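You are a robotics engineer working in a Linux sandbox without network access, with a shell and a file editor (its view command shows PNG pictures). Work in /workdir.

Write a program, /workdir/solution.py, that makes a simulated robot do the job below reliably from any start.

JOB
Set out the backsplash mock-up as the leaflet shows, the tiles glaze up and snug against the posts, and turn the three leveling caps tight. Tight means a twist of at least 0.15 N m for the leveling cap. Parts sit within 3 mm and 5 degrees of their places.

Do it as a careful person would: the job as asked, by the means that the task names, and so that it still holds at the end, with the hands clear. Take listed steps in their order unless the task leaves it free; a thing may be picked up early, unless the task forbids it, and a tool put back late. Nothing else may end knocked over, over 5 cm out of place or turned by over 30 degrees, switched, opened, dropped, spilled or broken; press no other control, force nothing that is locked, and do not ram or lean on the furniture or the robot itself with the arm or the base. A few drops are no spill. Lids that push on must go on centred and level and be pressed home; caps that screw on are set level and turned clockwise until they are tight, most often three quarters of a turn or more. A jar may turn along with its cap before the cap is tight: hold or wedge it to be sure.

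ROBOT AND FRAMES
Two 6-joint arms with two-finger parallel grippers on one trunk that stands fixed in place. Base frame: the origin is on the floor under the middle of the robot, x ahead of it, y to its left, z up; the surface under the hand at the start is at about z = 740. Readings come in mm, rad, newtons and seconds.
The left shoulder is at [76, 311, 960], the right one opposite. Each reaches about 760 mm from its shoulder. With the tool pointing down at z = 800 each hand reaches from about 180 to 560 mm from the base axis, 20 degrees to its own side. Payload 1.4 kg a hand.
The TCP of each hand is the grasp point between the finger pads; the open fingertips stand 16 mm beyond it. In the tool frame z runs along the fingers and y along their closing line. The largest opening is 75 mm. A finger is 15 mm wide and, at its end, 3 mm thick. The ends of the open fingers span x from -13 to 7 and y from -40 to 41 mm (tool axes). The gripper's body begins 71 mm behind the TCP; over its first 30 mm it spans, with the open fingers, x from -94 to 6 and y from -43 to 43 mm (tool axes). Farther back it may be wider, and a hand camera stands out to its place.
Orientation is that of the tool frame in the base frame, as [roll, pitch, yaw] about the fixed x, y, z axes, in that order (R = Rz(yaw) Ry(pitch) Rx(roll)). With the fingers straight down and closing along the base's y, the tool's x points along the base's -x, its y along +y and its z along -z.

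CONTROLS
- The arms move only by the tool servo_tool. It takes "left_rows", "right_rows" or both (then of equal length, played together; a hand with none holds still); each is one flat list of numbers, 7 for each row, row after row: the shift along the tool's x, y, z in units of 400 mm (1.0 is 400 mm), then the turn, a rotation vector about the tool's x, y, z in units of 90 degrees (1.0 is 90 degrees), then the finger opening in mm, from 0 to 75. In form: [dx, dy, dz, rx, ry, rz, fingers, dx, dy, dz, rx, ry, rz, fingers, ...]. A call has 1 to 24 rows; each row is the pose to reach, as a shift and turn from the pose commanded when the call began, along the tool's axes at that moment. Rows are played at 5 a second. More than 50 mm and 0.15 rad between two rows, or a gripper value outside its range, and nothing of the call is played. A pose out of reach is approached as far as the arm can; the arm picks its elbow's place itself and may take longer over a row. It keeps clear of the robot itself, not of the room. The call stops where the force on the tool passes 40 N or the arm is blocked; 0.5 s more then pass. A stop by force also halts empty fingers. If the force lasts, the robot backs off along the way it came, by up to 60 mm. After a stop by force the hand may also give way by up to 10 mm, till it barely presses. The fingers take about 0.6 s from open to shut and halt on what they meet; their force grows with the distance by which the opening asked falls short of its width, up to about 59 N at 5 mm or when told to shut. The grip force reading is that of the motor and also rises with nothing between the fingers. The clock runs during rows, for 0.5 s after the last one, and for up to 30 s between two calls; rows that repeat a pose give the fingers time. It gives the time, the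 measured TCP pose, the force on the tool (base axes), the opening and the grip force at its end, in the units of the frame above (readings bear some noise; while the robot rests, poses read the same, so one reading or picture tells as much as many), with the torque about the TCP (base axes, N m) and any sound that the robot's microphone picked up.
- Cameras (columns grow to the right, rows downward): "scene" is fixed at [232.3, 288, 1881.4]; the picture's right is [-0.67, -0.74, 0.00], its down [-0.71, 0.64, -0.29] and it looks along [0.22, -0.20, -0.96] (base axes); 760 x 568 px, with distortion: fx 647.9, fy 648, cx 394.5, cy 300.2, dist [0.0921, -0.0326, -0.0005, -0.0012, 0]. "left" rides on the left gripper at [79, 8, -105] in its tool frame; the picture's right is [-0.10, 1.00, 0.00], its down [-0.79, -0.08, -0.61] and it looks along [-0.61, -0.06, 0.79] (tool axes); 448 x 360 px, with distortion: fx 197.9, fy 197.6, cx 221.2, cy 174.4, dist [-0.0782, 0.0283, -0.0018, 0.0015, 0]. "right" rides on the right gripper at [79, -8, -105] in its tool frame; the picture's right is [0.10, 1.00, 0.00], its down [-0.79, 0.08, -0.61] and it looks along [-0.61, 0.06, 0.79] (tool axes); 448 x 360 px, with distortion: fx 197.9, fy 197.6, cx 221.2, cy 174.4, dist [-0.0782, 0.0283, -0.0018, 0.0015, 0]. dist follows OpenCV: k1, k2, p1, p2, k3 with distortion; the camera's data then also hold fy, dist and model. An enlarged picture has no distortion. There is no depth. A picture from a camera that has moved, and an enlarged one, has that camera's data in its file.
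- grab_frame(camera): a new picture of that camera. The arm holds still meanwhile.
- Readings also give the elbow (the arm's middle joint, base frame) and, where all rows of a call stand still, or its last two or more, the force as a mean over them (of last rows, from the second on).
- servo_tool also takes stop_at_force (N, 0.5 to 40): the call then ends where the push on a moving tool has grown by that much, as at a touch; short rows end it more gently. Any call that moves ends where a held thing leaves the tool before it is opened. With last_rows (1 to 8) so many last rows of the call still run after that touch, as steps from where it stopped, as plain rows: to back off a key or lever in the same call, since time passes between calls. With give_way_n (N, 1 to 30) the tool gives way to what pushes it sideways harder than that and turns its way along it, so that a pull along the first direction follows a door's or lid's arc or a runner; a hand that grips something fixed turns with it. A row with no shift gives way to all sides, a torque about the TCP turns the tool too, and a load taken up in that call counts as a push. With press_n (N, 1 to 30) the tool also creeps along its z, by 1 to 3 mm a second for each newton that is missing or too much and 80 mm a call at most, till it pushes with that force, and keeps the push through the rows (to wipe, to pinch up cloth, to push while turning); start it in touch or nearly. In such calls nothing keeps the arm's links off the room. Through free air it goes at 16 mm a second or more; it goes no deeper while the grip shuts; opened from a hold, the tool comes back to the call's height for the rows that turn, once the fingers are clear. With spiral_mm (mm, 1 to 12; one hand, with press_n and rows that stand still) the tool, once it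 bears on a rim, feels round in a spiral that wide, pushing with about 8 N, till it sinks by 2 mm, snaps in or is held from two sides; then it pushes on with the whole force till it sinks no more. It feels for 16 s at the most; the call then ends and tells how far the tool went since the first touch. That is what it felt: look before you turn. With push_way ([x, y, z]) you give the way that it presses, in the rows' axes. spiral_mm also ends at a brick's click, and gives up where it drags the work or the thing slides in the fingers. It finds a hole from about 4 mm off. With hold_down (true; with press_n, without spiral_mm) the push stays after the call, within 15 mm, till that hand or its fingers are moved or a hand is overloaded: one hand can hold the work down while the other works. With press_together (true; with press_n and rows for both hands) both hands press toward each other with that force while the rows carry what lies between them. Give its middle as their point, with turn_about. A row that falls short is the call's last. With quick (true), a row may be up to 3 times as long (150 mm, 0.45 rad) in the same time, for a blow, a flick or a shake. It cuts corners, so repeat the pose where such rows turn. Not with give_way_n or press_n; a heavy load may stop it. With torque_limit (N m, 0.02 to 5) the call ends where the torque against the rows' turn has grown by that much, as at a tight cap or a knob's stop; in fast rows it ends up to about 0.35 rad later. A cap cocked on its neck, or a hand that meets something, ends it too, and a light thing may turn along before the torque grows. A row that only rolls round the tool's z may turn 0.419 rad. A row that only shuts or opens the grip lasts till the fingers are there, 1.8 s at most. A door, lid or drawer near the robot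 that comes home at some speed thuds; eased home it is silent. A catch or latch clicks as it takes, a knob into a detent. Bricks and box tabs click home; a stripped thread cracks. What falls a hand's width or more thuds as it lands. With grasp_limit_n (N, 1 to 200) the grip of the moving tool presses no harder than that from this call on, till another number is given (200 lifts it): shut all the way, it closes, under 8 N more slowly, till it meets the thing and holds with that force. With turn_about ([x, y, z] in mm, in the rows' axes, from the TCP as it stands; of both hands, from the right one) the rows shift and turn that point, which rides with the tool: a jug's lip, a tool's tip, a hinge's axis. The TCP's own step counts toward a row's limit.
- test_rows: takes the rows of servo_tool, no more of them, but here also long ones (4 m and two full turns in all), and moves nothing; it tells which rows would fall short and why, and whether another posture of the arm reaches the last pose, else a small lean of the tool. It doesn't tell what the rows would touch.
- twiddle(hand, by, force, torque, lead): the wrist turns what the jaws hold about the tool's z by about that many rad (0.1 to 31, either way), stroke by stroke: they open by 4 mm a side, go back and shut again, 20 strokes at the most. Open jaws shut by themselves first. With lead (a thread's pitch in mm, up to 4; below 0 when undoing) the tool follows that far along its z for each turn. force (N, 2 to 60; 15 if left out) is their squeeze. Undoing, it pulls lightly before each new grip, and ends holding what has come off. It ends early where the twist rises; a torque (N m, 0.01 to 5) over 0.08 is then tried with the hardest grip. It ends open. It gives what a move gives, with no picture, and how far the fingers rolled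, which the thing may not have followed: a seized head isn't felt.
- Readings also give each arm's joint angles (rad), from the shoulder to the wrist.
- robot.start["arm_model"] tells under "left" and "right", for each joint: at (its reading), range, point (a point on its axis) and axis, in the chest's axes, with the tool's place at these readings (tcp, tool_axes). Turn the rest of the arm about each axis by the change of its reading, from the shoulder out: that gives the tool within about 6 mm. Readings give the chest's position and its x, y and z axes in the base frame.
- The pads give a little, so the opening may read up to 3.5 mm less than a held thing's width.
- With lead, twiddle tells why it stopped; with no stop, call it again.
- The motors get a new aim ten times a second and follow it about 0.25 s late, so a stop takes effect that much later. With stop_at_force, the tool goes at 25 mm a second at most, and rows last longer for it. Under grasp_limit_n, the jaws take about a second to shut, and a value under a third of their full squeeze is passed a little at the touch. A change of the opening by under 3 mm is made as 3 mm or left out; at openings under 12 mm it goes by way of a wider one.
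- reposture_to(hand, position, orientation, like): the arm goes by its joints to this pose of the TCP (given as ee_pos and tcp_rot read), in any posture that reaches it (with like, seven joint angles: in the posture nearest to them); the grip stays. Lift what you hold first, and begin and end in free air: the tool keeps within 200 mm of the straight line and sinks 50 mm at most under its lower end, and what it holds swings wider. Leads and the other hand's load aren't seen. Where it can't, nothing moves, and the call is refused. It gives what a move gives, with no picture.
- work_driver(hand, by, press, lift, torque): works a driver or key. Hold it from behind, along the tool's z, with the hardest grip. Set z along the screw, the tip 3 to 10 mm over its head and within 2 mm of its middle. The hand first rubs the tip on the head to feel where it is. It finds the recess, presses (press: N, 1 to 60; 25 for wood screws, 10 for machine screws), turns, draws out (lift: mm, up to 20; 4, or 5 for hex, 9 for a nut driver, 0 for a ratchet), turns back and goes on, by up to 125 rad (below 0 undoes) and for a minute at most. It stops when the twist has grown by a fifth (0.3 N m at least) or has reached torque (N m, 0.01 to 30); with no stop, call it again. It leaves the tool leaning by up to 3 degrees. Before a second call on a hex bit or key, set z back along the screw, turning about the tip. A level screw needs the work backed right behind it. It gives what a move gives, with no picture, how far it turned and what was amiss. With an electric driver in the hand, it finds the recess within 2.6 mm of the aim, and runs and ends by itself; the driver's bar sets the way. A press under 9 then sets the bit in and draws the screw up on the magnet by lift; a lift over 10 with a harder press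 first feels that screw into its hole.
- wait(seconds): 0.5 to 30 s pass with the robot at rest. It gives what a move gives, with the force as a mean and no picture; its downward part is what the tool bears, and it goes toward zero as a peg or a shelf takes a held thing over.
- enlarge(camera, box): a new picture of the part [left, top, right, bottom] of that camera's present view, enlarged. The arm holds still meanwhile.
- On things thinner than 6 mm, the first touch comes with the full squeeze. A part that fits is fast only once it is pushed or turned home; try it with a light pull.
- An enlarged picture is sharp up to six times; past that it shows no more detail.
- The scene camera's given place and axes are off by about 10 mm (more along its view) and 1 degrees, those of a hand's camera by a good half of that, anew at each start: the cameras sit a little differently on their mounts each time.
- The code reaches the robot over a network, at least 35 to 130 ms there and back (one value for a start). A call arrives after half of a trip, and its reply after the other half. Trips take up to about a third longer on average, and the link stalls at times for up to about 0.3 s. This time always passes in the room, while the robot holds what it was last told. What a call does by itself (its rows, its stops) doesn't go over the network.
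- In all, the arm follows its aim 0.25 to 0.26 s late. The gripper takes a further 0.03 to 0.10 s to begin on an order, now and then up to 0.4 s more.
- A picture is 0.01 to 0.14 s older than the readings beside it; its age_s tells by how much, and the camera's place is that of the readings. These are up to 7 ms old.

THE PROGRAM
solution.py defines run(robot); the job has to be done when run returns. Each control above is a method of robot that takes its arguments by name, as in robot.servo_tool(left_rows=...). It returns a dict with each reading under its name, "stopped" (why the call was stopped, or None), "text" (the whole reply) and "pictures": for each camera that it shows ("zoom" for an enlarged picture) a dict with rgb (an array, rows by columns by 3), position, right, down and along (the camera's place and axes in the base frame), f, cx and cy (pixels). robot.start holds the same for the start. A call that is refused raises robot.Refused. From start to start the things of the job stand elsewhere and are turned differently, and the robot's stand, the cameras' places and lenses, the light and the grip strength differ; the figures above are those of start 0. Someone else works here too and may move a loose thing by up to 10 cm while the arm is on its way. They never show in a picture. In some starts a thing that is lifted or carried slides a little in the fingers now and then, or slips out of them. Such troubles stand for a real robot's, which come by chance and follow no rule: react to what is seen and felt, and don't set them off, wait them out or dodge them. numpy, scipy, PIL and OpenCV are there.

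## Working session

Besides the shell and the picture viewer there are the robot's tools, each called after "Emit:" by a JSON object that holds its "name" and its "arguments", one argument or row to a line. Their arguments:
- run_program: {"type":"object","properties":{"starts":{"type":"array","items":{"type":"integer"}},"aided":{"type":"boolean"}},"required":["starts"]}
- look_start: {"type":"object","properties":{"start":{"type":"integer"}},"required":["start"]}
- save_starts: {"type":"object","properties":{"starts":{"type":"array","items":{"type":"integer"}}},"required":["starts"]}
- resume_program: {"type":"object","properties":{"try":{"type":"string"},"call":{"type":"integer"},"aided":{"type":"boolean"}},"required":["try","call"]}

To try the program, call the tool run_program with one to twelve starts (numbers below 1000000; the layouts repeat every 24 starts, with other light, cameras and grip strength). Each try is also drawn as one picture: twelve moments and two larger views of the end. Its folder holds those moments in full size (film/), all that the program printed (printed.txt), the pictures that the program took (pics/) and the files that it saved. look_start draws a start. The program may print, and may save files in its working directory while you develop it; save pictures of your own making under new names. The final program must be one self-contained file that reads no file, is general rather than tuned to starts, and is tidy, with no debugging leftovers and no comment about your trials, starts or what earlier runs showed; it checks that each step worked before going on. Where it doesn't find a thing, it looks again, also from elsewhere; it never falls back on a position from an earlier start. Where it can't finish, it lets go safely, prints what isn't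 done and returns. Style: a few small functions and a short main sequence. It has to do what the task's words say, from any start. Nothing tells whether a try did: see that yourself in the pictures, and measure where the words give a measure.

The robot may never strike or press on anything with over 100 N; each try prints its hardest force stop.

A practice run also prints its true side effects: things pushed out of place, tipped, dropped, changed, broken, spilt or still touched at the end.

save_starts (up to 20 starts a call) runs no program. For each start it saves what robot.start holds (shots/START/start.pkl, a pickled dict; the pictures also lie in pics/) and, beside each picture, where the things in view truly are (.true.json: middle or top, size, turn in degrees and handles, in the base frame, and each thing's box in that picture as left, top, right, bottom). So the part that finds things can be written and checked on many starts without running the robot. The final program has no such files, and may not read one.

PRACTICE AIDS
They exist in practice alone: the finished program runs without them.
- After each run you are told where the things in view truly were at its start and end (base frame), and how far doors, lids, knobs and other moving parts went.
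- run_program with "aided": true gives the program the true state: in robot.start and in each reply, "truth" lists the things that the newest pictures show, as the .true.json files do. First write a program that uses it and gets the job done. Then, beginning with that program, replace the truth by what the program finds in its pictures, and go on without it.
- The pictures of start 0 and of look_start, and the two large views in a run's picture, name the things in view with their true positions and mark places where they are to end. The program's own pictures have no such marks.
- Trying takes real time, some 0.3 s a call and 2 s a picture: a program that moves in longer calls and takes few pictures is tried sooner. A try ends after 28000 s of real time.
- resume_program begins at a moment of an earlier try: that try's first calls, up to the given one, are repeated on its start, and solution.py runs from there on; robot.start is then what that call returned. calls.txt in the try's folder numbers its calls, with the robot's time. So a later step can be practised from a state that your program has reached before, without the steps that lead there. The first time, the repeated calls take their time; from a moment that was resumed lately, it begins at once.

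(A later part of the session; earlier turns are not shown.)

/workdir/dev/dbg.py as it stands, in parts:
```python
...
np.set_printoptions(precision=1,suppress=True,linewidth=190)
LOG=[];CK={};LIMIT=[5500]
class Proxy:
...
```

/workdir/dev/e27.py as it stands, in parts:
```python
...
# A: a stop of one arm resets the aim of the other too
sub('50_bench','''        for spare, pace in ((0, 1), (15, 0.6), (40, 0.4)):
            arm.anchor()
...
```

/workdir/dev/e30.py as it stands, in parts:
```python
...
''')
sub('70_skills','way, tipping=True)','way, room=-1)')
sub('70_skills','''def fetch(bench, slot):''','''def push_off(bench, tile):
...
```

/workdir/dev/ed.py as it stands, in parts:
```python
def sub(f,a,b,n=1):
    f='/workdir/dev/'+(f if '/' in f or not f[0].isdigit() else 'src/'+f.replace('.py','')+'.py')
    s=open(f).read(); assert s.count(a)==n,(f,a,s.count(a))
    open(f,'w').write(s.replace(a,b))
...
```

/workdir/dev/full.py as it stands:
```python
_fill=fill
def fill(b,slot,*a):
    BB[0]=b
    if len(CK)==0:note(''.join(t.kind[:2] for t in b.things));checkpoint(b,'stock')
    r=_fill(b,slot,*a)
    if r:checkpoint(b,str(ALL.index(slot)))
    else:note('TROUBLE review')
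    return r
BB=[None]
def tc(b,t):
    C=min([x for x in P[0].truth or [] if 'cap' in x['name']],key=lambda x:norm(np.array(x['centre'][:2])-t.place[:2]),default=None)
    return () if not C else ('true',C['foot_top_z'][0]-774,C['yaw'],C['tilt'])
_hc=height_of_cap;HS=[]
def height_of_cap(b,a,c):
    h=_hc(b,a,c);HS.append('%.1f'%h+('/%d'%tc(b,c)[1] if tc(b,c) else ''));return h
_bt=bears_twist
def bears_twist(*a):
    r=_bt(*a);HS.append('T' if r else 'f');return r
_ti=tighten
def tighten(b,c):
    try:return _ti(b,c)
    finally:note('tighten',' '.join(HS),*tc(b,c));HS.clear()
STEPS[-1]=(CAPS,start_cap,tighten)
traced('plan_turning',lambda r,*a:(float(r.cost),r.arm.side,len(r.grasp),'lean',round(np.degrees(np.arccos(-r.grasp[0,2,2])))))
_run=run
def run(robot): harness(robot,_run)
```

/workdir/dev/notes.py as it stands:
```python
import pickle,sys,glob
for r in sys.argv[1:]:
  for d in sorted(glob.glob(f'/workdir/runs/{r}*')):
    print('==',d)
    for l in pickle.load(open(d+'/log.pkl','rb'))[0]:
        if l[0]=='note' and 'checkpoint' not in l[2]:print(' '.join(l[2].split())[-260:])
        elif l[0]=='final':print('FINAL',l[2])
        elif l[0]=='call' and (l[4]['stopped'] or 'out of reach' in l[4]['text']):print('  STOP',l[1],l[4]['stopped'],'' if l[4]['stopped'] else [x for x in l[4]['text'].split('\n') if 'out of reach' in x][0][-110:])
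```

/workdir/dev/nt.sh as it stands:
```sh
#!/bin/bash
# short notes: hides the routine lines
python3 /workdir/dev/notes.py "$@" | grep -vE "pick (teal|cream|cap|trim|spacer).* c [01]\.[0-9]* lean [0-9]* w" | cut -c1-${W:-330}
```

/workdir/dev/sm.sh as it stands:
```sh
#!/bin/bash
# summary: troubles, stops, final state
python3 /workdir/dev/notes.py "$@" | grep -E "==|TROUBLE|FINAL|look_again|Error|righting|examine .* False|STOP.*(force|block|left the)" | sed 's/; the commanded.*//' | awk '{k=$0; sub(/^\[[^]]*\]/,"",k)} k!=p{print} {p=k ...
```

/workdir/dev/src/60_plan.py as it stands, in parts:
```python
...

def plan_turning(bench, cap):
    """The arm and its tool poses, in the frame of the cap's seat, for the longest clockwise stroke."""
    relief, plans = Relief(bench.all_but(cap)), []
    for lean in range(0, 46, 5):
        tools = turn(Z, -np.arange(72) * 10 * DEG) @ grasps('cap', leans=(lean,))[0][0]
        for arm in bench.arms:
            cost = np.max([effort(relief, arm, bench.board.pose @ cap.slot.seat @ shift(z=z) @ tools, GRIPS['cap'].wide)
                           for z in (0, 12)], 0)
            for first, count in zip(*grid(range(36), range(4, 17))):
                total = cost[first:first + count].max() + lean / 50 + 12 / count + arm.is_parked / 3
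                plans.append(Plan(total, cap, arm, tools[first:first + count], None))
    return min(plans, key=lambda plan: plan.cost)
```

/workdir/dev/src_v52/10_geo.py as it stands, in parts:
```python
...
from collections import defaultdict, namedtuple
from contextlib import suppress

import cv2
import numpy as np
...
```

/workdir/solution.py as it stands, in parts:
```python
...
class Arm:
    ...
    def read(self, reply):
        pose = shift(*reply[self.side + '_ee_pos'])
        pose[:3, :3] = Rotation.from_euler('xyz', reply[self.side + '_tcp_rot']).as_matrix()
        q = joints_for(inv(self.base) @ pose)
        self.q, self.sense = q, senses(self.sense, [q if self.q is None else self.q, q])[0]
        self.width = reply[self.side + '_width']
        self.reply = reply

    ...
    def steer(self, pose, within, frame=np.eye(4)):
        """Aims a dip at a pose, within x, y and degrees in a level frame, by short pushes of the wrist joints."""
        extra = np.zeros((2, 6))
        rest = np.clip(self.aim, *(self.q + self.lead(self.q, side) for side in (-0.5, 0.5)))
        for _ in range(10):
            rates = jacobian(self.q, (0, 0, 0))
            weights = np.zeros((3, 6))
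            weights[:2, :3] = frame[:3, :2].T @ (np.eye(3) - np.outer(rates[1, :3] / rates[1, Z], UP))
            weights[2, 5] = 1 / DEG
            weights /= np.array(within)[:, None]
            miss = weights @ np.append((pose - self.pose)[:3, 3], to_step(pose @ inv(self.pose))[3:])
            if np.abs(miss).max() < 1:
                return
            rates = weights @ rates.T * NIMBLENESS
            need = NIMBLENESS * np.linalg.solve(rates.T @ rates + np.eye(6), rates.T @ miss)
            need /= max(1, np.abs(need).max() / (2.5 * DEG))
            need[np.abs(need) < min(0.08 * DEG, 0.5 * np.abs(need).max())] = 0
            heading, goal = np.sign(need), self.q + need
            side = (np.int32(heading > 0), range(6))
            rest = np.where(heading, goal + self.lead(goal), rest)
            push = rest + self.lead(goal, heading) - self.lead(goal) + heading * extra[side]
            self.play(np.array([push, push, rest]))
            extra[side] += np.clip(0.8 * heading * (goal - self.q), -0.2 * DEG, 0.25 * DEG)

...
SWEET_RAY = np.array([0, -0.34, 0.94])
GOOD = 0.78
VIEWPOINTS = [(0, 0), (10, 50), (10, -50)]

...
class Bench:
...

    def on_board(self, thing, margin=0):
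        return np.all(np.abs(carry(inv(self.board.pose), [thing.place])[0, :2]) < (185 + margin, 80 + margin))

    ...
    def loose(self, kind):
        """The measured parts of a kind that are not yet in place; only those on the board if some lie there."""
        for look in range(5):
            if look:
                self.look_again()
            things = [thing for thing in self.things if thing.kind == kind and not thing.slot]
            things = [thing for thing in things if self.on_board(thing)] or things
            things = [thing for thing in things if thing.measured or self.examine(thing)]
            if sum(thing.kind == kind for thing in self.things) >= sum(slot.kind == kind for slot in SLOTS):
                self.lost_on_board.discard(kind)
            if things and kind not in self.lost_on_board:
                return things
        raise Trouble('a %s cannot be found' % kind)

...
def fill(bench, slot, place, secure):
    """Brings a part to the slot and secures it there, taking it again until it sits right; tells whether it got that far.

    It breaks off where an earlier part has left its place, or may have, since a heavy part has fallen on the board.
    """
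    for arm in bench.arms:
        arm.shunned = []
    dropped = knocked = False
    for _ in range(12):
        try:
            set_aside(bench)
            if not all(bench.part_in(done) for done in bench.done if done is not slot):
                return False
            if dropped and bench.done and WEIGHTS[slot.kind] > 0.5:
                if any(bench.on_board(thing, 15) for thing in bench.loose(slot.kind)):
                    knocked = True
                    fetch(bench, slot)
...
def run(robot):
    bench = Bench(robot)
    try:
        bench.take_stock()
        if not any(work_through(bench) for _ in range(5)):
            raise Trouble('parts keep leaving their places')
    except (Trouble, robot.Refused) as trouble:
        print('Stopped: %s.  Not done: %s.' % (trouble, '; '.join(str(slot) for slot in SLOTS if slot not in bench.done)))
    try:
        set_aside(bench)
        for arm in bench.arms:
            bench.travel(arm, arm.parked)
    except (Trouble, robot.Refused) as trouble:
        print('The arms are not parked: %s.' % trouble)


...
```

```bash
cd /workdir/dev; cat > e31.py <<'E'
from ed import *
sub('50_bench','''    def on_board(self, thing, margin=0):''','''    def attempts(self, count):
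        """Counts attempts at something; once the job has taken long, only a third of them are made."""
        return takewhile(lambda made: 3 * made < count or max(arm.reply['time'] for arm in self.arms) < PATIENCE, range(count))

    def on_board(self, thing, margin=0):''')
sub('50_bench','GOOD = 0.78\n','GOOD, PATIENCE = 0.78, 4000\n')
sub('50_bench','for look in range(5):','for look in self.attempts(5):')
sub('70_skills','''    for _ in range(10):
        things = bench.loose''','''    for _ in bench.attempts(10):
        things = bench.loose''')
sub('80_job','for _ in range(12):','for _ in bench.attempts(12):')
sub('80_job','for _ in range(5)):','for _ in bench.attempts(5)):')
sub('10_geo','from contextlib import suppress\n','from contextlib import suppress\nfrom itertools import takewhile\n')
E
python3 e31.py; sed -n 1,30p src/10_geo.py; sed -i 's/LIMIT=\[5500\]/LIMIT=[3900]/' dbg.py; cp -r src src_v58; python3 build.py dbg.py full.py; python3 -c "import ast;ast.parse(open('/workdir/solution.py').read())"
```

```text
"""Sets out the backsplash mock-up: two rows of tiles, spacers, edge trim and three leveling caps.

Lengths are in mm, poses are 4x4 matrices.  The hand cameras find the parts by colour and measure
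them by fitting their edges.  Every such fit also refines a model of each arm's errors, so that
moves can be planned in the true frame of the table.
"""
from collections import defaultdict, namedtuple
from contextlib import suppress
from itertools import takewhile

import cv2
import numpy as np
from numpy.linalg import inv, norm
from scipy.ndimage import gaussian_filter1d, maximum_filter1d, minimum_filter
from scipy.spatial import ConvexHull
from scipy.spatial.transform import Rotation

DEG = np.pi / 180
X, Y, Z = 0, 1, 2
UP = np.array([0.0, 0.0, 1.0])


class Trouble(Exception):
    """A step did not work out."""


class Dropped(Trouble):
    """A part has left the fingers."""
```

Emit:
{"name": "run_program", "arguments": {
  "starts": [107,108,114,116,119,120,123,127,128,130,133,135]
}}

```text
start 107: the program ran to its end; ended at 2124 s after 997 calls; force stops 0; side effects: none; picture: runs/058_start107/film.png
truly, at the start (base frame, mm): tile mock-up board middle [488.0, -70.0, 769.0], turned -97.0 degrees; cream half tile middle [712.0, -556.0, 745.0], turned 117.0 degrees; teal subway tile middle [383.0, 234.0, 745.0], turned -90.0 degrees; teal subway tile middle [486.0, 347.0, 745.0], turned -85.0 degrees; cream half tile middle [538.0, -552.0, 745.0], turned -81.0 degrees; teal subway tile middle [679.0, 276.0, 745.0], turned 132.0 degrees; cream subway tile middle [538.0, 204.0, 745.0], turned -85.0 degrees; teal subway tile middle [320.0, 377.0, 745.0], turned 62.0 degrees; joint spacer middle [601.0, -435.0, 752.0], turned 124.0 degrees; joint spacer middle [666.0, -287.0, 752.0], turned 105.0 degrees; edge trim middle [653.0, -77.0, 745.0], turned -89.0 degrees; leveling cap middle [417.0, -304.0, 757.0], turned -60.0 degrees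; leveling cap middle [492.0, -363.0, 757.0], turned 177.0 degrees; leveling cap middle [448.0, -436.0, 757.0], turned -160.0 degrees
truly, at the end (base frame, mm): tile mock-up board middle [487.0, -70.0, 769.0], turned -97.0 degrees; cream half tile middle [498.0, -202.0, 769.0], turned -97.0 degrees; teal subway tile middle [520.0, -22.0, 769.0], turned -96.0 degrees; teal subway tile middle [508.0, -125.0, 769.0], turned -97.0 degrees; cream half tile middle [529.0, 56.0, 769.0], turned 83.0 degrees; teal subway tile middle [448.0, -171.0, 769.0], turned 83.0 degrees; cream subway tile middle [460.0, -68.0, 769.0], turned -96.0 degrees; teal subway tile middle [472.0, 37.0, 769.0], turned -97.0 degrees; joint spacer middle [452.0, -119.0, 778.0], turned 83.0 degrees; joint spacer middle [463.0, -16.0, 778.0], turned 83.0 degrees; edge trim middle [427.0, -63.0, 769.0], turned 83.0 degrees; leveling cap middle [475.0, -173.0, 791.0], turned 14.0 degrees; leveling cap middle [487.0, -70.0, 791.0], turned -122.0 degrees; leveling cap middle [499.0, 33.0, 791.0], turned 10.0 degrees
calls 996 t 2123.4

start 108: the program ran to its end; ended at 3908 s after 1839 calls; force stops 0; side effects: tm cap2 is still touched; picture: runs/058_start108/film.png
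truly, at the start (base frame, mm): tile mock-up board middle [474.0, 14.0, 769.0], turned -87.0 degrees; cream half tile middle [586.0, -438.0, 745.0], turned 69.0 degrees; teal subway tile middle [345.0, 411.0, 745.0], turned 41.0 degrees; teal subway tile middle [599.0, 470.0, 745.0], turned 124.0 degrees; cream half tile middle [512.0, -343.0, 745.0], turned -36.0 degrees; teal subway tile middle [625.0, 281.0, 745.0], turned -17.0 degrees; cream subway tile middle [525.0, 283.0, 745.0], turned -92.0 degrees; teal subway tile middle [268.0, 534.0, 745.0], turned -168.0 degrees; joint spacer middle [678.0, -329.0, 752.0], turned -107.0 degrees; joint spacer middle [497.0, -428.0, 752.0], turned -114.0 degrees; edge trim middle [612.0, -12.0, 745.0], turned -82.0 degrees; leveling cap middle [294.0, -173.0, 757.0], turned 1.0 degrees; leveling cap middle [391.0, -247.0, 757.0], turned 149.0 degrees; leveling cap middle [410.0, -483.0, 757.0], turned -117.0 degrees
truly, at the end (base frame, mm): tile mock-up board middle [471.0, 14.0, 769.0], turned -88.0 degrees; cream half tile middle [503.0, -115.0, 769.0], turned 92.0 degrees; teal subway tile middle [497.0, 67.0, 769.0], turned -87.0 degrees; teal subway tile middle [448.0, -91.0, 769.0], turned 92.0 degrees; cream half tile middle [492.0, 145.0, 769.0], turned -87.0 degrees; teal subway tile middle [500.0, -37.0, 769.0], turned -88.0 degrees; cream subway tile middle [444.0, 15.0, 769.0], turned 92.0 degrees; teal subway tile middle [439.0, 118.0, 769.0], turned 92.0 degrees; joint spacer middle [439.0, 67.0, 778.0], turned -88.0 degrees; joint spacer middle [441.0, -38.0, 778.0], turned -86.0 degrees; edge trim middle [411.0, 11.0, 769.0], turned -88.0 degrees; leveling cap middle [294.0, -173.0, 757.0], turned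 1.0 degrees; leveling cap middle [391.0, -247.0, 757.0], turned 149.0 degrees; leveling cap middle [471.0, 14.0, 791.0], turned 49.0 degrees; leaflet middle [815.0, -34.0, 873.0], turned -86.0 degrees
.t>LIMIT[0]:raise SystemError('time limit')
                    ^^^^^^^^^^^^^^^^^^^^^^^^^^^^^^^
SystemError: time limit

calls 1838 t 3907.7

start 114: the program ran to its end; ended at 2349 s after 1169 calls; force stops 0; side effects: none; picture: runs/058_start114/film.png
truly, at the start (base frame, mm): tile mock-up board middle [512.0, -97.0, 769.0], turned 101.0 degrees; cream half tile middle [714.0, -472.0, 745.0], turned 44.0 degrees; teal subway tile middle [409.0, 205.0, 745.0], turned -146.0 degrees; teal subway tile middle [616.0, 421.0, 745.0], turned -98.0 degrees; cream half tile middle [622.0, -475.0, 745.0], turned 169.0 degrees; teal subway tile middle [644.0, 277.0, 745.0], turned 34.0 degrees; cream subway tile middle [529.0, 198.0, 745.0], turned 86.0 degrees; teal subway tile middle [380.0, 383.0, 745.0], turned 101.0 degrees; joint spacer middle [348.0, -540.0, 752.0], turned -70.0 degrees; joint spacer middle [493.0, -515.0, 752.0], turned -49.0 degrees; edge trim middle [688.0, 9.0, 745.0], turned 82.0 degrees; leveling cap middle [360.0, -197.0, 757.0], turned -98.0 degrees; leveling cap middle [452.0, -426.0, 757.0], turned 170.0 degrees; leveling cap middle [379.0, -465.0, 757.0], turned -110.0 degrees
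truly, at the end (base frame, mm): tile mock-up board middle [510.0, -98.0, 769.0], turned 101.0 degrees; cream half tile middle [459.0, 25.0, 769.0], turned 101.0 degrees; teal subway tile middle [493.0, -154.0, 769.0], turned -79.0 degrees; teal subway tile middle [517.0, 9.0, 769.0], turned 101.0 degrees; cream half tile middle [507.0, -230.0, 769.0], turned -80.0 degrees; teal subway tile middle [556.0, -195.0, 769.0], turned -79.0 degrees; cream subway tile middle [537.0, -93.0, 769.0], turned 101.0 degrees; teal subway tile middle [474.0, -52.0, 769.0], turned 101.0 degrees; joint spacer middle [530.0, -41.0, 778.0], turned -79.0 degrees; joint spacer middle [548.0, -144.0, 778.0], turned -79.0 degrees; edge trim middle [569.0, -87.0, 769.0], turned 101.0 degrees; leveling cap middle [490.0, 4.0, 791.0], turned 26.0 degrees; leveling cap middle [510.0, -98.0, 791.0], turned -25.0 degrees; leveling cap middle [529.0, -200.0, 791.0], turned 53.0 degrees
calls 1168 t 2348.7

start 116: the program ran to its end; ended at 2507 s after 1210 calls; force stops 0; side effects: none; picture: runs/058_start116/film.png
truly, at the start (base frame, mm): tile mock-up board middle [512.0, -13.0, 769.0], turned -95.0 degrees; cream half tile middle [506.0, -485.0, 745.0], turned -94.0 degrees; teal subway tile middle [301.0, 330.0, 745.0], turned 7.0 degrees; teal subway tile middle [622.0, 476.0, 745.0], turned -50.0 degrees; cream half tile middle [426.0, -326.0, 745.0], turned -117.0 degrees; teal subway tile middle [589.0, 327.0, 745.0], turned 105.0 degrees; cream subway tile middle [448.0, 270.0, 745.0], turned -72.0 degrees; teal subway tile middle [418.0, 465.0, 745.0], turned -65.0 degrees; joint spacer middle [317.0, -473.0, 752.0], turned -179.0 degrees; joint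 spacer middle [372.0, -475.0, 752.0], turned -73.0 degrees; edge trim middle [659.0, 174.0, 745.0], turned -87.0 degrees; leveling cap middle [327.0, -171.0, 757.0], turned -70.0 degrees; leveling cap middle [354.0, -241.0, 757.0], turned -22.0 degrees; leveling cap middle [422.0, -403.0, 757.0], turned -173.0 degrees
truly, at the end (base frame, mm): tile mock-up board middle [511.0, -13.0, 769.0], turned -95.0 degrees; cream half tile middle [526.0, -145.0, 769.0], turned 85.0 degrees; teal subway tile middle [533.0, -68.0, 769.0], turned 84.0 degrees; teal subway tile middle [474.0, -114.0, 769.0], turned -95.0 degrees; cream half tile middle [550.0, 114.0, 769.0], turned 85.0 degrees; teal subway tile middle [493.0, 93.0, 769.0], turned 85.0 degrees; cream subway tile middle [484.0, -11.0, 769.0], turned -95.0 degrees; teal subway tile middle [543.0, 36.0, 769.0], turned -95.0 degrees; joint spacer middle [486.0, 40.0, 778.0], turned -95.0 degrees; joint spacer middle [476.0, -63.0, 778.0], turned -95.0 degrees; edge trim middle [451.0, -8.0, 769.0], turned 85.0 degrees; leveling cap middle [520.0, 90.0, 791.0], turned -8.0 degrees; leveling cap middle [501.0, -117.0, 791.0], turned 114.0 degrees; leveling cap middle [511.0, -13.0, 791.0], turned -61.0 degrees
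calls 1209 t 2506.4

start 119: the program ran to its end; ended at 3305 s after 1760 calls; force stops 0; side effects: none; picture: runs/058_start119/film.png
truly, at the start (base frame, mm): tile mock-up board middle [496.0, -65.0, 769.0], turned -86.0 degrees; cream half tile middle [703.0, -449.0, 745.0], turned 131.0 degrees; teal subway tile middle [337.0, 131.0, 745.0], turned -64.0 degrees; teal subway tile middle [568.0, 325.0, 745.0], turned 66.0 degrees; cream half tile middle [521.0, -451.0, 745.0], turned -68.0 degrees; teal subway tile middle [741.0, 202.0, 745.0], turned -161.0 degrees; cream subway tile middle [564.0, 191.0, 745.0], turned -90.0 degrees; teal subway tile middle [296.0, 314.0, 745.0], turned 84.0 degrees; joint spacer middle [413.0, -520.0, 752.0], turned -174.0 degrees; joint spacer middle [625.0, -287.0, 749.0], turned -127.0 degrees; edge trim middle [625.0, -12.0, 745.0], turned 94.0 degrees; leveling cap middle [354.0, -242.0, 757.0], turned -147.0 degrees; leveling cap middle [275.0, -301.0, 757.0], turned 69.0 degrees; leveling cap middle [416.0, -347.0, 757.0], turned 98.0 degrees
truly, at the end (base frame, mm): tile mock-up board middle [481.0, -36.0, 769.0], turned -88.0 degrees; cream half tile middle [512.0, -165.0, 769.0], turned -88.0 degrees; teal subway tile middle [510.0, -88.0, 769.0], turned -89.0 degrees; teal subway tile middle [506.0, 17.0, 769.0], turned -88.0 degrees; cream half tile middle [504.0, 94.0, 769.0], turned 91.0 degrees; teal subway tile middle [741.0, 202.0, 745.0], turned -161.0 degrees; cream subway tile middle [509.0, 59.0, 779.0], turned -90.0 degrees; teal subway tile middle [296.0, 314.0, 745.0], turned 84.0 degrees; joint spacer middle [413.0, -520.0, 752.0], turned -174.0 degrees;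 joint spacer middle [625.0, -287.0, 749.0], turned -127.0 degrees; edge trim middle [625.0, -12.0, 745.0], turned 94.0 degrees; leveling cap middle [354.0, -242.0, 757.0], turned -147.0 degrees; leveling cap middle [275.0, -301.0, 757.0], turned 69.0 degrees; leveling cap middle [416.0, -347.0, 757.0], turned 98.0 degrees
Stopped: the cream tile at (0, -27) on the board is not in place.  Not done: the cream tile at (0, -27) on the board; the teal tile at (-104, -27) on the board; the teal tile at (104, -27) on the board; the spacer at (-52, -30) on the board; the spacer at (52, -30) on the board; the trim at (0, -60) on the board; the cap at (0, 0) on the board; the cap at (-104, 0) on the board; the cap at (104, 0) on the board.
calls 1759 t 3305.2

start 120: the program ran to its end; ended at 2455 s after 1165 calls; force stops 0; side effects: none; picture: runs/058_start120/film.png
truly, at the start (base frame, mm): tile mock-up board middle [477.0, 31.0, 769.0], turned -95.0 degrees; cream half tile middle [697.0, -362.0, 745.0], turned -111.0 degrees; teal subway tile middle [284.0, 285.0, 745.0], turned -13.0 degrees; teal subway tile middle [610.0, 473.0, 745.0], turned -100.0 degrees; cream half tile middle [477.0, -342.0, 745.0], turned -80.0 degrees; teal subway tile middle [642.0, 271.0, 745.0], turned 9.0 degrees; cream subway tile middle [499.0, 312.0, 745.0], turned -57.0 degrees; teal subway tile middle [496.0, 516.0, 745.0], turned -154.0 degrees; joint spacer middle [687.0, -270.0, 752.0], turned -119.0 degrees; joint spacer middle [308.0, -391.0, 752.0], turned 157.0 degrees; edge trim middle [307.0, -77.0, 745.0], turned -102.0 degrees; leveling cap middle [391.0, -272.0, 757.0], turned 101.0 degrees; leveling cap middle [388.0, -363.0, 757.0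], turned 162.0 degrees; leveling cap middle [407.0, -437.0, 757.0], turned -70.0 degrees
truly, at the end (base frame, mm): tile mock-up board middle [477.0, 30.0, 769.0], turned -95.0 degrees; cream half tile middle [492.0, -102.0, 769.0], turned -95.0 degrees; teal subway tile middle [499.0, -24.0, 769.0], turned -95.0 degrees; teal subway tile middle [441.0, -71.0, 769.0], turned 85.0 degrees; cream half tile middle [515.0, 157.0, 769.0], turned 85.0 degrees; teal subway tile middle [459.0, 136.0, 769.0], turned -95.0 degrees; cream subway tile middle [450.0, 33.0, 769.0], turned -95.0 degrees; teal subway tile middle [509.0, 79.0, 769.0], turned 85.0 degrees; joint spacer middle [449.0, 85.0, 778.0], turned -95.0 degrees; joint spacer middle [440.0, -19.0, 778.0], turned -95.0 degrees; edge trim middle [418.0, 35.0, 769.0], turned -95.0 degrees; leveling cap middle [486.0, 134.0, 791.0], turned -125.0 degrees; leveling cap middle [468.0, -74.0, 791.0], turned -47.0 degrees; leveling cap middle [477.0, 30.0, 791.0], turned 98.0 degrees
calls 1164 t 2454.8

start 123: the program ran to its end; ended at 2261 s after 1111 calls; force stops 0; side effects: none; picture: runs/058_start123/film.png
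truly, at the start (base frame, mm): tile mock-up board middle [425.0, -186.0, 769.0], turned 16.0 degrees; cream half tile middle [732.0, -585.0, 745.0], turned 57.0 degrees; teal subway tile middle [346.0, 7.0, 745.0], turned -175.0 degrees; teal subway tile middle [618.0, 244.0, 745.0], turned 87.0 degrees; cream half tile middle [542.0, -626.0, 745.0], turned -133.0 degrees; teal subway tile middle [693.0, 39.0, 745.0], turned 28.0 degrees; cream subway tile middle [520.0, 47.0, 745.0], turned -85.0 degrees; teal subway tile middle [500.0, 254.0, 745.0], turned -144.0 degrees; joint spacer middle [382.0, -364.0, 752.0], turned -115.0 degrees; joint spacer middle [506.0, -367.0, 752.0], turned 67.0 degrees; edge trim middle [713.0, -209.0, 745.0], turned 86.0 degrees; leveling cap middle [263.0, -405.0, 757.0], turned 106.0 degrees; leveling cap middle [327.0, -387.0, 757.0], turned 153.0 degrees; leveling cap middle [388.0, -415.0, 757.0], turned -15.0 degrees
truly, at the end (base frame, mm): tile mock-up board middle [424.0, -186.0, 769.0], turned 17.0 degrees; cream half tile middle [541.0, -123.0, 769.0], turned -163.0 degrees; teal subway tile middle [367.0, -175.0, 769.0], turned -163.0 degrees; teal subway tile middle [332.0, -242.0, 769.0], turned 16.0 degrees; cream half tile middle [292.0, -197.0, 769.0], turned -164.0 degrees; teal subway tile middle [531.0, -182.0, 769.0], turned 17.0 degrees; cream subway tile middle [431.0, -212.0, 769.0], turned -163.0 degrees; teal subway tile middle [466.0, -146.0, 769.0], turned -163.0 degrees; joint spacer middle [383.0, -232.0, 778.0], turned -163.0 degrees; joint spacer middle [482.0, -201.0, 778.0], turned 17.0 degrees; edge trim middle [441.0, -243.0, 769.0], turned 17.0 degrees; leveling cap middle [524.0,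 -157.0, 791.0], turned 75.0 degrees; leveling cap middle [324.0, -216.0, 791.0], turned -14.0 degrees; leveling cap middle [424.0, -186.0, 791.0], turned 67.0 degrees
calls 1110 t 2261.1

start 127: the program ran to its end; ended at 2195 s after 1090 calls; force stops 0; side effects: none; picture: runs/058_start127/film.png
truly, at the start (base frame, mm): tile mock-up board middle [486.0, -82.0, 769.0], turned -86.0 degrees; cream half tile middle [764.0, -390.0, 745.0], turned -14.0 degrees; teal subway tile middle [311.0, 116.0, 745.0], turned 14.0 degrees; teal subway tile middle [578.0, 372.0, 745.0], turned -85.0 degrees; cream half tile middle [543.0, -455.0, 745.0], turned 1.0 degrees; teal subway tile middle [647.0, 229.0, 745.0], turned -93.0 degrees; cream subway tile middle [443.0, 192.0, 745.0], turned -88.0 degrees; teal subway tile middle [457.0, 329.0, 745.0], turned -55.0 degrees; joint spacer middle [715.0, -258.0, 752.0], turned 172.0 degrees; joint spacer middle [685.0, -315.0, 752.0], turned -103.0 degrees; edge trim middle [642.0, -72.0, 745.0], turned -103.0 degrees; leveling cap middle [386.0, -340.0, 757.0], turned 169.0 degrees; leveling cap middle [466.0, -319.0, 757.0], turned -146.0 degrees; leveling cap middle [403.0, -499.0, 757.0], turned 69.0 degrees
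truly, at the end (base frame, mm): tile mock-up board middle [486.0, -82.0, 769.0], turned -86.0 degrees; cream half tile middle [522.0, -210.0, 769.0], turned 94.0 degrees; teal subway tile middle [516.0, -132.0, 769.0], turned 94.0 degrees; teal subway tile middle [452.0, 20.0, 769.0], turned 94.0 degrees; cream half tile middle [504.0, 49.0, 769.0], turned 94.0 degrees; teal subway tile middle [466.0, -188.0, 769.0], turned -86.0 degrees; cream subway tile middle [459.0, -84.0, 769.0], turned -86.0 degrees; teal subway tile middle [509.0, -29.0, 769.0], turned -86.0 degrees; joint spacer middle [452.0, -32.0, 778.0], turned -86.0 degrees; joint spacer middle [460.0, -136.0, 778.0], turned -86.0 degrees; edge trim middle [426.0, -87.0, 769.0], turned -86.0 degrees; leveling cap middle [493.0, -186.0, 791.0], turned -95.0 degrees; leveling cap middle [486.0, -82.0, 791.0], turned -67.0 degrees; leveling cap middle [478.0, 22.0, 791.0], turned -110.0 degrees
calls 1089 t 2195.0

start 128: the program ran to its end; ended at 2054 s after 1036 calls; force stops 0; side effects: none; picture: runs/058_start128/film.png
truly, at the start (base frame, mm): tile mock-up board middle [468.0, 80.0, 769.0], turned -90.0 degrees; cream half tile middle [698.0, -276.0, 745.0], turned -120.0 degrees; teal subway tile middle [311.0, 274.0, 745.0], turned 49.0 degrees; teal subway tile middle [445.0, 581.0, 745.0], turned 45.0 degrees; cream half tile middle [473.0, -310.0, 745.0], turned -112.0 degrees; teal subway tile middle [637.0, 293.0, 745.0], turned -129.0 degrees; cream subway tile middle [505.0, 336.0, 745.0], turned -72.0 degrees; teal subway tile middle [268.0, 491.0, 745.0], turned 68.0 degrees; joint spacer middle [356.0, -60.0, 752.0], turned 48.0 degrees; joint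 spacer middle [409.0, -204.0, 752.0], turned -90.0 degrees; edge trim middle [599.0, 5.0, 745.0], turned -81.0 degrees; leveling cap middle [272.0, -139.0, 757.0], turned -54.0 degrees; leveling cap middle [362.0, -217.0, 757.0], turned -79.0 degrees; leveling cap middle [401.0, -307.0, 757.0], turned -63.0 degrees
truly, at the end (base frame, mm): tile mock-up board middle [466.0, 80.0, 769.0], turned -90.0 degrees; cream half tile middle [494.0, -50.0, 769.0], turned -90.0 degrees; teal subway tile middle [493.0, 27.0, 769.0], turned -90.0 degrees; teal subway tile middle [493.0, 132.0, 769.0], turned -90.0 degrees; cream half tile middle [494.0, 209.0, 769.0], turned 89.0 degrees; teal subway tile middle [439.0, -24.0, 769.0], turned 90.0 degrees; cream subway tile middle [439.0, 80.0, 769.0], turned 90.0 degrees; teal subway tile middle [440.0, 183.0, 769.0], turned 90.0 degrees; joint spacer middle [435.0, 28.0, 778.0], turned 90.0 degrees; joint spacer middle [435.0, 131.0, 778.0], turned -90.0 degrees; edge trim middle [407.0, 80.0, 769.0], turned -90.0 degrees; leveling cap middle [466.0, 80.0, 791.0], turned -21.0 degrees; leveling cap middle [466.0, 184.0, 791.0], turned -54.0 degrees; leveling cap middle [466.0, -24.0, 791.0], turned -56.0 degrees
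calls 1035 t 2054.4

start 130: the program ran to its end; ended at 2030 s after 1016 calls; force stops 0; side effects: none; picture: runs/058_start130/film.png
truly, at the start (base frame, mm): tile mock-up board middle [490.0, 67.0, 769.0], turned -86.0 degrees; cream half tile middle [558.0, -303.0, 745.0], turned -12.0 degrees; teal subway tile middle [263.0, 313.0, 745.0], turned 67.0 degrees; teal subway tile middle [531.0, 530.0, 745.0], turned 90.0 degrees; cream half tile middle [459.0, -288.0, 745.0], turned -105.0 degrees; teal subway tile middle [640.0, 420.0, 745.0], turned 48.0 degrees; cream subway tile middle [467.0, 392.0, 745.0], turned -73.0 degrees; teal subway tile middle [242.0, 531.0, 745.0], turned -76.0 degrees; joint spacer middle [262.0, -175.0, 752.0], turned 74.0 degrees; joint spacer middle [721.0, -322.0, 752.0], turned 0.0 degrees; edge trim middle [632.0, 18.0, 745.0], turned -84.0 degrees; leveling cap middle [335.0, -44.0, 757.0], turned -132.0 degrees; leveling cap middle [385.0, -198.0, 757.0], turned 158.0 degrees; leveling cap middle [347.0, -313.0, 757.0], turned -55.0 degrees
truly, at the end (base frame, mm): tile mock-up board middle [488.0, 67.0, 769.0], turned -86.0 degrees; cream half tile middle [506.0, 199.0, 769.0], turned -86.0 degrees; teal subway tile middle [454.0, 169.0, 769.0], turned 94.0 degrees; teal subway tile middle [519.0, 17.0, 769.0], turned -86.0 degrees; cream half tile middle [525.0, -60.0, 769.0], turned -86.0 degrees; teal subway tile middle [469.0, -38.0, 769.0], turned -86.0 degrees; cream subway tile middle [461.0, 65.0, 769.0], turned 94.0 degrees; teal subway tile middle [512.0, 121.0, 769.0], turned 94.0 degrees; joint spacer middle [462.0, 13.0, 778.0], turned 94.0 degrees; joint spacer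 middle [456.0, 117.0, 778.0], turned 94.0 degrees; edge trim middle [429.0, 63.0, 769.0], turned -86.0 degrees; leveling cap middle [488.0, 67.0, 791.0], turned -27.0 degrees; leveling cap middle [481.0, 171.0, 791.0], turned -115.0 degrees; leveling cap middle [496.0, -37.0, 791.0], turned 95.0 degrees
calls 1015 t 2030.2

start 133: the program ran to its end; ended at 1985 s after 952 calls; force stops 0; side effects: none; picture: runs/058_start133/film.png
truly, at the start (base frame, mm): tile mock-up board middle [470.0, 24.0, 769.0], turned -93.0 degrees; cream half tile middle [626.0, -229.0, 745.0], turned -116.0 degrees; teal subway tile middle [272.0, 217.0, 745.0], turned 51.0 degrees; teal subway tile middle [505.0, 559.0, 745.0], turned -6.0 degrees; cream half tile middle [463.0, -370.0, 745.0], turned -65.0 degrees; teal subway tile middle [590.0, 302.0, 745.0], turned 142.0 degrees; cream subway tile middle [418.0, 304.0, 745.0], turned 78.0 degrees; teal subway tile middle [311.0, 414.0, 745.0], turned -80.0 degrees; joint spacer middle [475.0, -307.0, 752.0], turned 37.0 degrees; joint spacer middle [550.0, -351.0, 752.0], turned 53.0 degrees; edge trim middle [614.0, 61.0, 745.0], turned -99.0 degrees; leveling cap middle [317.0, -108.0, 757.0], turned -64.0 degrees; leveling cap middle [257.0, -234.0, 757.0], turned 118.0 degrees; leveling cap middle [416.0, -213.0, 757.0], turned -132.0 degrees
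truly, at the end (base frame, mm): tile mock-up board middle [469.0, 24.0, 769.0], turned -93.0 degrees; cream half tile middle [490.0, -107.0, 769.0], turned -93.0 degrees; teal subway tile middle [438.0, -78.0, 769.0], turned 87.0 degrees; teal subway tile middle [495.0, -29.0, 769.0], turned -93.0 degrees; cream half tile middle [502.0, 153.0, 769.0], turned -92.0 degrees; teal subway tile middle [500.0, 75.0, 769.0], turned 88.0 degrees; cream subway tile middle [443.0, 25.0, 769.0], turned -93.0 degrees; teal subway tile middle [447.0, 130.0, 769.0], turned 87.0 degrees; joint spacer middle [441.0, 77.0, 778.0], turned 87.0 degrees; joint spacer middle [436.0, -27.0, 778.0], turned 87.0 degrees; edge trim middle [410.0, 27.0, 769.0], turned -93.0 degrees; leveling cap middle [474.0, 128.0, 791.0], turned 13.0 degrees; leveling cap middle [465.0, -80.0, 791.0], turned 25.0 degrees; leveling cap middle [469.0, 24.0, 791.0], turned -160.0 degrees
calls 951 t 1984.8

start 135: the program ran to its end; ended at 3909 s after 1628 calls; force stops 0; side effects: tm cap2 is still touched; picture: runs/058_start135/film.png
truly, at the start (base frame, mm): tile mock-up board middle [481.0, -113.0, 769.0], turned -90.0 degrees; cream half tile middle [627.0, -487.0, 745.0], turned -56.0 degrees; teal subway tile middle [335.0, 170.0, 745.0], turned -118.0 degrees; teal subway tile middle [590.0, 339.0, 745.0], turned 102.0 degrees; cream half tile middle [518.0, -481.0, 745.0], turned -126.0 degrees; teal subway tile middle [613.0, 193.0, 745.0], turned 38.0 degrees; cream subway tile middle [488.0, 183.0, 745.0], turned -67.0 degrees; teal subway tile middle [433.0, 322.0, 745.0], turned -54.0 degrees; joint spacer middle [255.0, -414.0, 752.0], turned 78.0 degrees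; joint spacer middle [609.0, -126.0, 752.0], turned -99.0 degrees; edge trim middle [674.0, -69.0, 745.0], turned -100.0 degrees; leveling cap middle [380.0, -385.0, 757.0], turned -44.0 degrees; leveling cap middle [357.0, -514.0, 757.0], turned 34.0 degrees; leveling cap middle [431.0, -590.0, 757.0], turned -114.0 degrees
truly, at the end (base frame, mm): tile mock-up board middle [477.0, -115.0, 769.0], turned -89.0 degrees; cream half tile middle [502.0, 15.0, 769.0], turned 91.0 degrees; teal subway tile middle [504.0, -63.0, 769.0], turned -90.0 degrees; teal subway tile middle [451.0, -220.0, 769.0], turned 91.0 degrees; cream half tile middle [505.0, -245.0, 769.0], turned -90.0 degrees; teal subway tile middle [448.0, -10.0, 769.0], turned -90.0 degrees; cream subway tile middle [449.0, -113.0, 769.0], turned -90.0 degrees; teal subway tile middle [504.0, -167.0, 769.0], turned -89.0 degrees; joint spacer middle [446.0, -62.0, 778.0], turned -90.0 degrees; joint spacer middle [447.0, -166.0, 778.0], turned -89.0 degrees; edge trim middle [417.0, -116.0, 769.0], turned -89.0 degrees; leveling cap middle [380.0, -385.0, 757.0], turned -44.0 degrees; leveling cap middle [357.0, -514.0, 757.0], turned 34.0 degrees; leveling cap middle [477.0, -115.0, 791.0], turned -65.0 degrees; leaflet middle [843.0, -187.0, 873.0], turned -88.0 degrees
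.t>LIMIT[0]:raise SystemError('time limit')
                    ^^^^^^^^^^^^^^^^^^^^^^^^^^^^^^^
SystemError: time limit

calls 1627 t 3909.2
```

```bash
cd /workdir/dev; W=150 ./sm.sh 058
```

```text
== /workdir/runs/058_start107
  STOP 980 stopped in row 24 (right hand): the held thing left the tool
== /workdir/runs/058_start108
[831 t1595] TROUBLE the cap at (0, 0) on the board does not get tight
s': rows.ravel().tolist()}, **options)) ~~~~~~~~~~~~~~~~~~~~~^^^^^^^^^^^^^^^^^^^^^^^^^^^^^^^^^^^^^^^^^^^^^^^^^^^^^^^^^^^ File "solution.py", line 2005
== /workdir/runs/058_start114
[120 t224] TROUBLE the teal tile is not where it was
== /workdir/runs/058_start116
[146 t274] TROUBLE the teal tile is not where it was
== /workdir/runs/058_start119
  STOP 571 stopped in row 12 (left hand): the held thing left the tool
[571 t1078] TROUBLE the cream tile is not in the fingers
[585 t1133] examine cream tile False [461.3 -4.5] vs exp [-0. 0. -0.]
[609 t1189] look_again []
[689 t1337] TROUBLE a cream tile cannot be found
[715 t1381] look_again []
[795 t1529] TROUBLE a cream tile cannot be found
[822 t1581] look_again []
[902 t1728] TROUBLE a cream tile cannot be found
[929 t1780] look_again [('half tile', array([ 434., -167.]))]
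[955 t1824] look_again []
[1009 t1928] TROUBLE a cream tile cannot be found
[1035 t1971] look_again []
[1115 t2118] TROUBLE a cream tile cannot be found
[1142 t2170] look_again []
[1222 t2318] TROUBLE a cream tile cannot be found
[1249 t2370] look_again []
[1329 t2516] TROUBLE a cream tile cannot be found
[1355 t2559] look_again []
[1435 t2705] TROUBLE a cream tile cannot be found
[1462 t2758] look_again []
[1542 t2905] TROUBLE a cream tile cannot be found
[1569 t2956] look_again []
[1649 t3104] TROUBLE a cream tile cannot be found
[1675 t3147] look_again []
[1755 t3294] TROUBLE a cream tile cannot be found
== /workdir/runs/058_start120
  STOP 1030 stopped in row 22 (left hand): the held thing left the tool
== /workdir/runs/058_start123
  STOP 695 stopped in row 4 (left hand): the held thing left the tool
[695 t1252] TROUBLE the trim is not in the fingers
  STOP 873 stopped in row 21 (right hand): the held thing left the tool
  STOP 977 stopped in row 8 (right hand): the held thing left the tool
  STOP 983 stopped in row 20 (right hand): the held thing left the tool
== /workdir/runs/058_start127
  STOP 1073 stopped in row 24 (right hand): the held thing left the tool
== /workdir/runs/058_start128
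== /workdir/runs/058_start130
  STOP 890 stopped in row 23 (left hand): the held thing left the tool
== /workdir/runs/058_start133
[385 t712] plan_righting spacer 5.19 tilt 106 to 50
  STOP 935 stopped in row 21 (right hand): the held thing left the tool
== /workdir/runs/058_start135
  STOP 192 stopped in row 6 (right hand): the held thing left the tool
[192 t370] TROUBLE the half tile is not in the fingers
[303 t604] TROUBLE the half tile is not where it was
[312 t620] TROUBLE the half tile lies the other way round
[922 t1842] TROUBLE the cap at (0, 0) on the board does not get tight
s': rows.ravel().tolist()}, **options)) ~~~~~~~~~~~~~~~~~~~~~^^^^^^^^^^^^^^^^^^^^^^^^^^^^^^^^^^^^^^^^^^^^^^^^^^^^^^^^^^^ File "solution.py", line 2005
```

```bash
cd /workdir/dev; for s in 108 135; do W=230 ./nt.sh 058_start$s | grep -E "==|tighten|plan_turning|TROUBLE the cap" | head -12; done; for r in ../runs/05[48]_*; do echo "$(basename $r) $(python3 notes.py $(basename $r) | grep -E 'tighten|plan_turning' | head -6 | sed -E 's/^\[[^]]*\] //; s/plan_turning//; s/tighten ([0-9. ]*) /: /' | tr '\n' ' ' | cut -c1-220)"; done
```

```text
== /workdir/runs/058_start108
[701 t1268] plan_turning 1.48 right 14 lean 30
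[831 t1595] tighten 12.0 12.0 11.4 11.3 10.1 9.0 8.3 7.1 6.4 4.7 3.8 2.9 2.6 3.3 2.8 3.0 4.6 3.2 2.7 3.1 2.7 2.6 3.0
[831 t1595] TROUBLE the cap at (0, 0) on the board does not get tight
[831 t1595] plan_turning 1.42 right 14 lean 25
[955 t1807] tighten 3.6 3.3 4.3 3.8 3.9 3.8 4.2 3.6 4.1 4.0 3.4 4.2 3.9 3.8 4.2 3.1 3.5 2.3 3.1 4.0 3.8 4.1 4.2
[955 t1807] TROUBLE the cap at (0, 0) on the board does not get tight
[955 t1807] plan_turning 1.40 right 14 lean 25
[1091 t2171] tighten 3.6 4.4 3.8 4.4 4.2 4.3 4.2 4.4 3.7 4.3 4.2 4.0 4.3 4.3 3.7 4.1 3.9 4.5 4.4 4.2 3.7 4.5 4.2
[1091 t2171] TROUBLE the cap at (0, 0) on the board does not get tight
[1091 t2171] plan_turning 1.40 right 14 lean 25
[1223 t2478] tighten 3.8 4.3 4.4 4.7 4.6 4.1 4.3 4.4 4.2 4.8 4.0 4.0 4.0 4.4 4.7 4.2 4.1 4.4 4.1 4.2 4.6 4.1 4.6
== /workdir/runs/058_start135
[787 t1467] plan_turning 0.85 right 16 lean 5
[922 t1842] tighten 12.0 12.0 12.0 12.0 10.5 9.6 8.1 7.0 5.7 4.3 3.7 3.5 4.0 3.8 3.8 4.0 3.5 3.6 3.9 3.9
[922 t1842] TROUBLE the cap at (0, 0) on the board does not get tight
[922 t1842] plan_turning 0.85 right 16 lean 5
[1063 t2254] tighten 4.0 4.0 3.8 4.0 3.9 3.6 3.8 3.6 3.9 3.9 3.6 4.0 3.8 3.8 3.9 4.1 3.6 3.9 3.9 4.2
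[1063 t2254] TROUBLE the cap at (0, 0) on the board does not get tight
[1063 t2254] plan_turning 0.85 right 16 lean 5
[1202 t2659] tighten 3.9 3.5 3.7 3.6 3.8 3.5 3.6 3.6 3.4 3.4 4.1 3.7 3.7 3.4 3.6 3.7 3.4 3.5 3.6 4.0
[1202 t2659] TROUBLE the cap at (0, 0) on the board does not get tight
[1202 t2659] plan_turning 0.85 right 16 lean 5
[1341 t3074] tighten 4.1 4.0 4.0 3.6 4.0 4.2 3.9 4.2 4.0 3.7 3.8 4.2 4.3 4.0 4.2 3.8 3.8 4.2 4.3 3.7
054_start100  0.95 right 16 lean 10 : T  1.56 right 14 lean 35 : T  0.75 right 16 lean 0 : T 
054_start101  0.95 right 16 lean 10 : T  1.56 right 14 lean 35 : T  0.75 right 16 lean 0 : T 
054_start102  0.89 left 16 lean 5 : T  0.75 left 16 lean 0 : T  1.03 right 16 lean 10 : T 
054_start104  0.85 left 16 lean 5 : T  0.75 left 16 lean 0 : T  1.32 right 13 lean 20 : T 
054_start105  1.90 left 11 lean 40 : T  1.59 left 13 lean 30 : f 0.0 T  1.52 right 13 lean 30 : T 
054_start106 
054_start109 
054_start111  0.95 right 16 lean 10 : 8.3  0.95 right 16 lean 10 : 7.7  0.95 right 16 lean 10 : 6.8 
054_start95  1.33 right 13 lean 20 : T  1.53 left 15 lean 20 : T  0.95 right 16 lean 10 : T 
054_start96 
054_start97  1.06 right 16 lean 15 : T  1.28 left 16 lean 10 tighten 12.0  1.01 left 16 lean 10 : T 
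054_start98  0.75 right 16 lean 0 : T  1.08 right 16 lean 15 : T  0.75 right 16 lean 0 : T 
058_start107  1.10 right 16 lean 15 : T  1.87 left 12 lean 25 : T  0.76 right 16 lean 0 : T 
058_start108  1.48 right 14 lean 30 : 3.0  1.42 right 14 lean 25 : 4.2  1.40 right 14 lean 25 : 4.2 
058_start114  1.16 right 16 lean 15 : T  0.97 right 16 lean 10 : T  1.61 right 12 lean 30 : T 
058_start116  1.73 right 12 lean 35 : T  1.63 left 12 lean 30 : T  0.96 right 16 lean 10 : T 
058_start119 
058_start120  1.71 left 13 lean 20 : T  1.28 left 16 lean 10 : T  0.95 right 16 lean 10 : T 
058_start123  0.75 right 16 lean 0 : T  0.75 right 16 lean 0 : T  0.96 right 16 lean 10 : T 
058_start127  0.92 right 16 lean 5 : T  1.48 right 14 lean 30 : T  0.75 right 16 lean 0 : T 
058_start128  0.86 left 16 lean 5 : T  0.75 left 16 lean 0 : T  1.29 right 14 lean 20 : T 
058_start130  0.97 left 16 lean 10 : T  0.75 left 16 lean 0 : T  1.42 right 14 lean 25 : T 
058_start133  1.44 right 13 lean 25 : T  0.95 left 16 lean 10 : T  0.83 right 16 lean 0 : T 
058_start135  0.85 right 16 lean 5 : 3.9  0.85 right 16 lean 5 : 4.2  0.85 right 16 lean 5 : 4.0 
```

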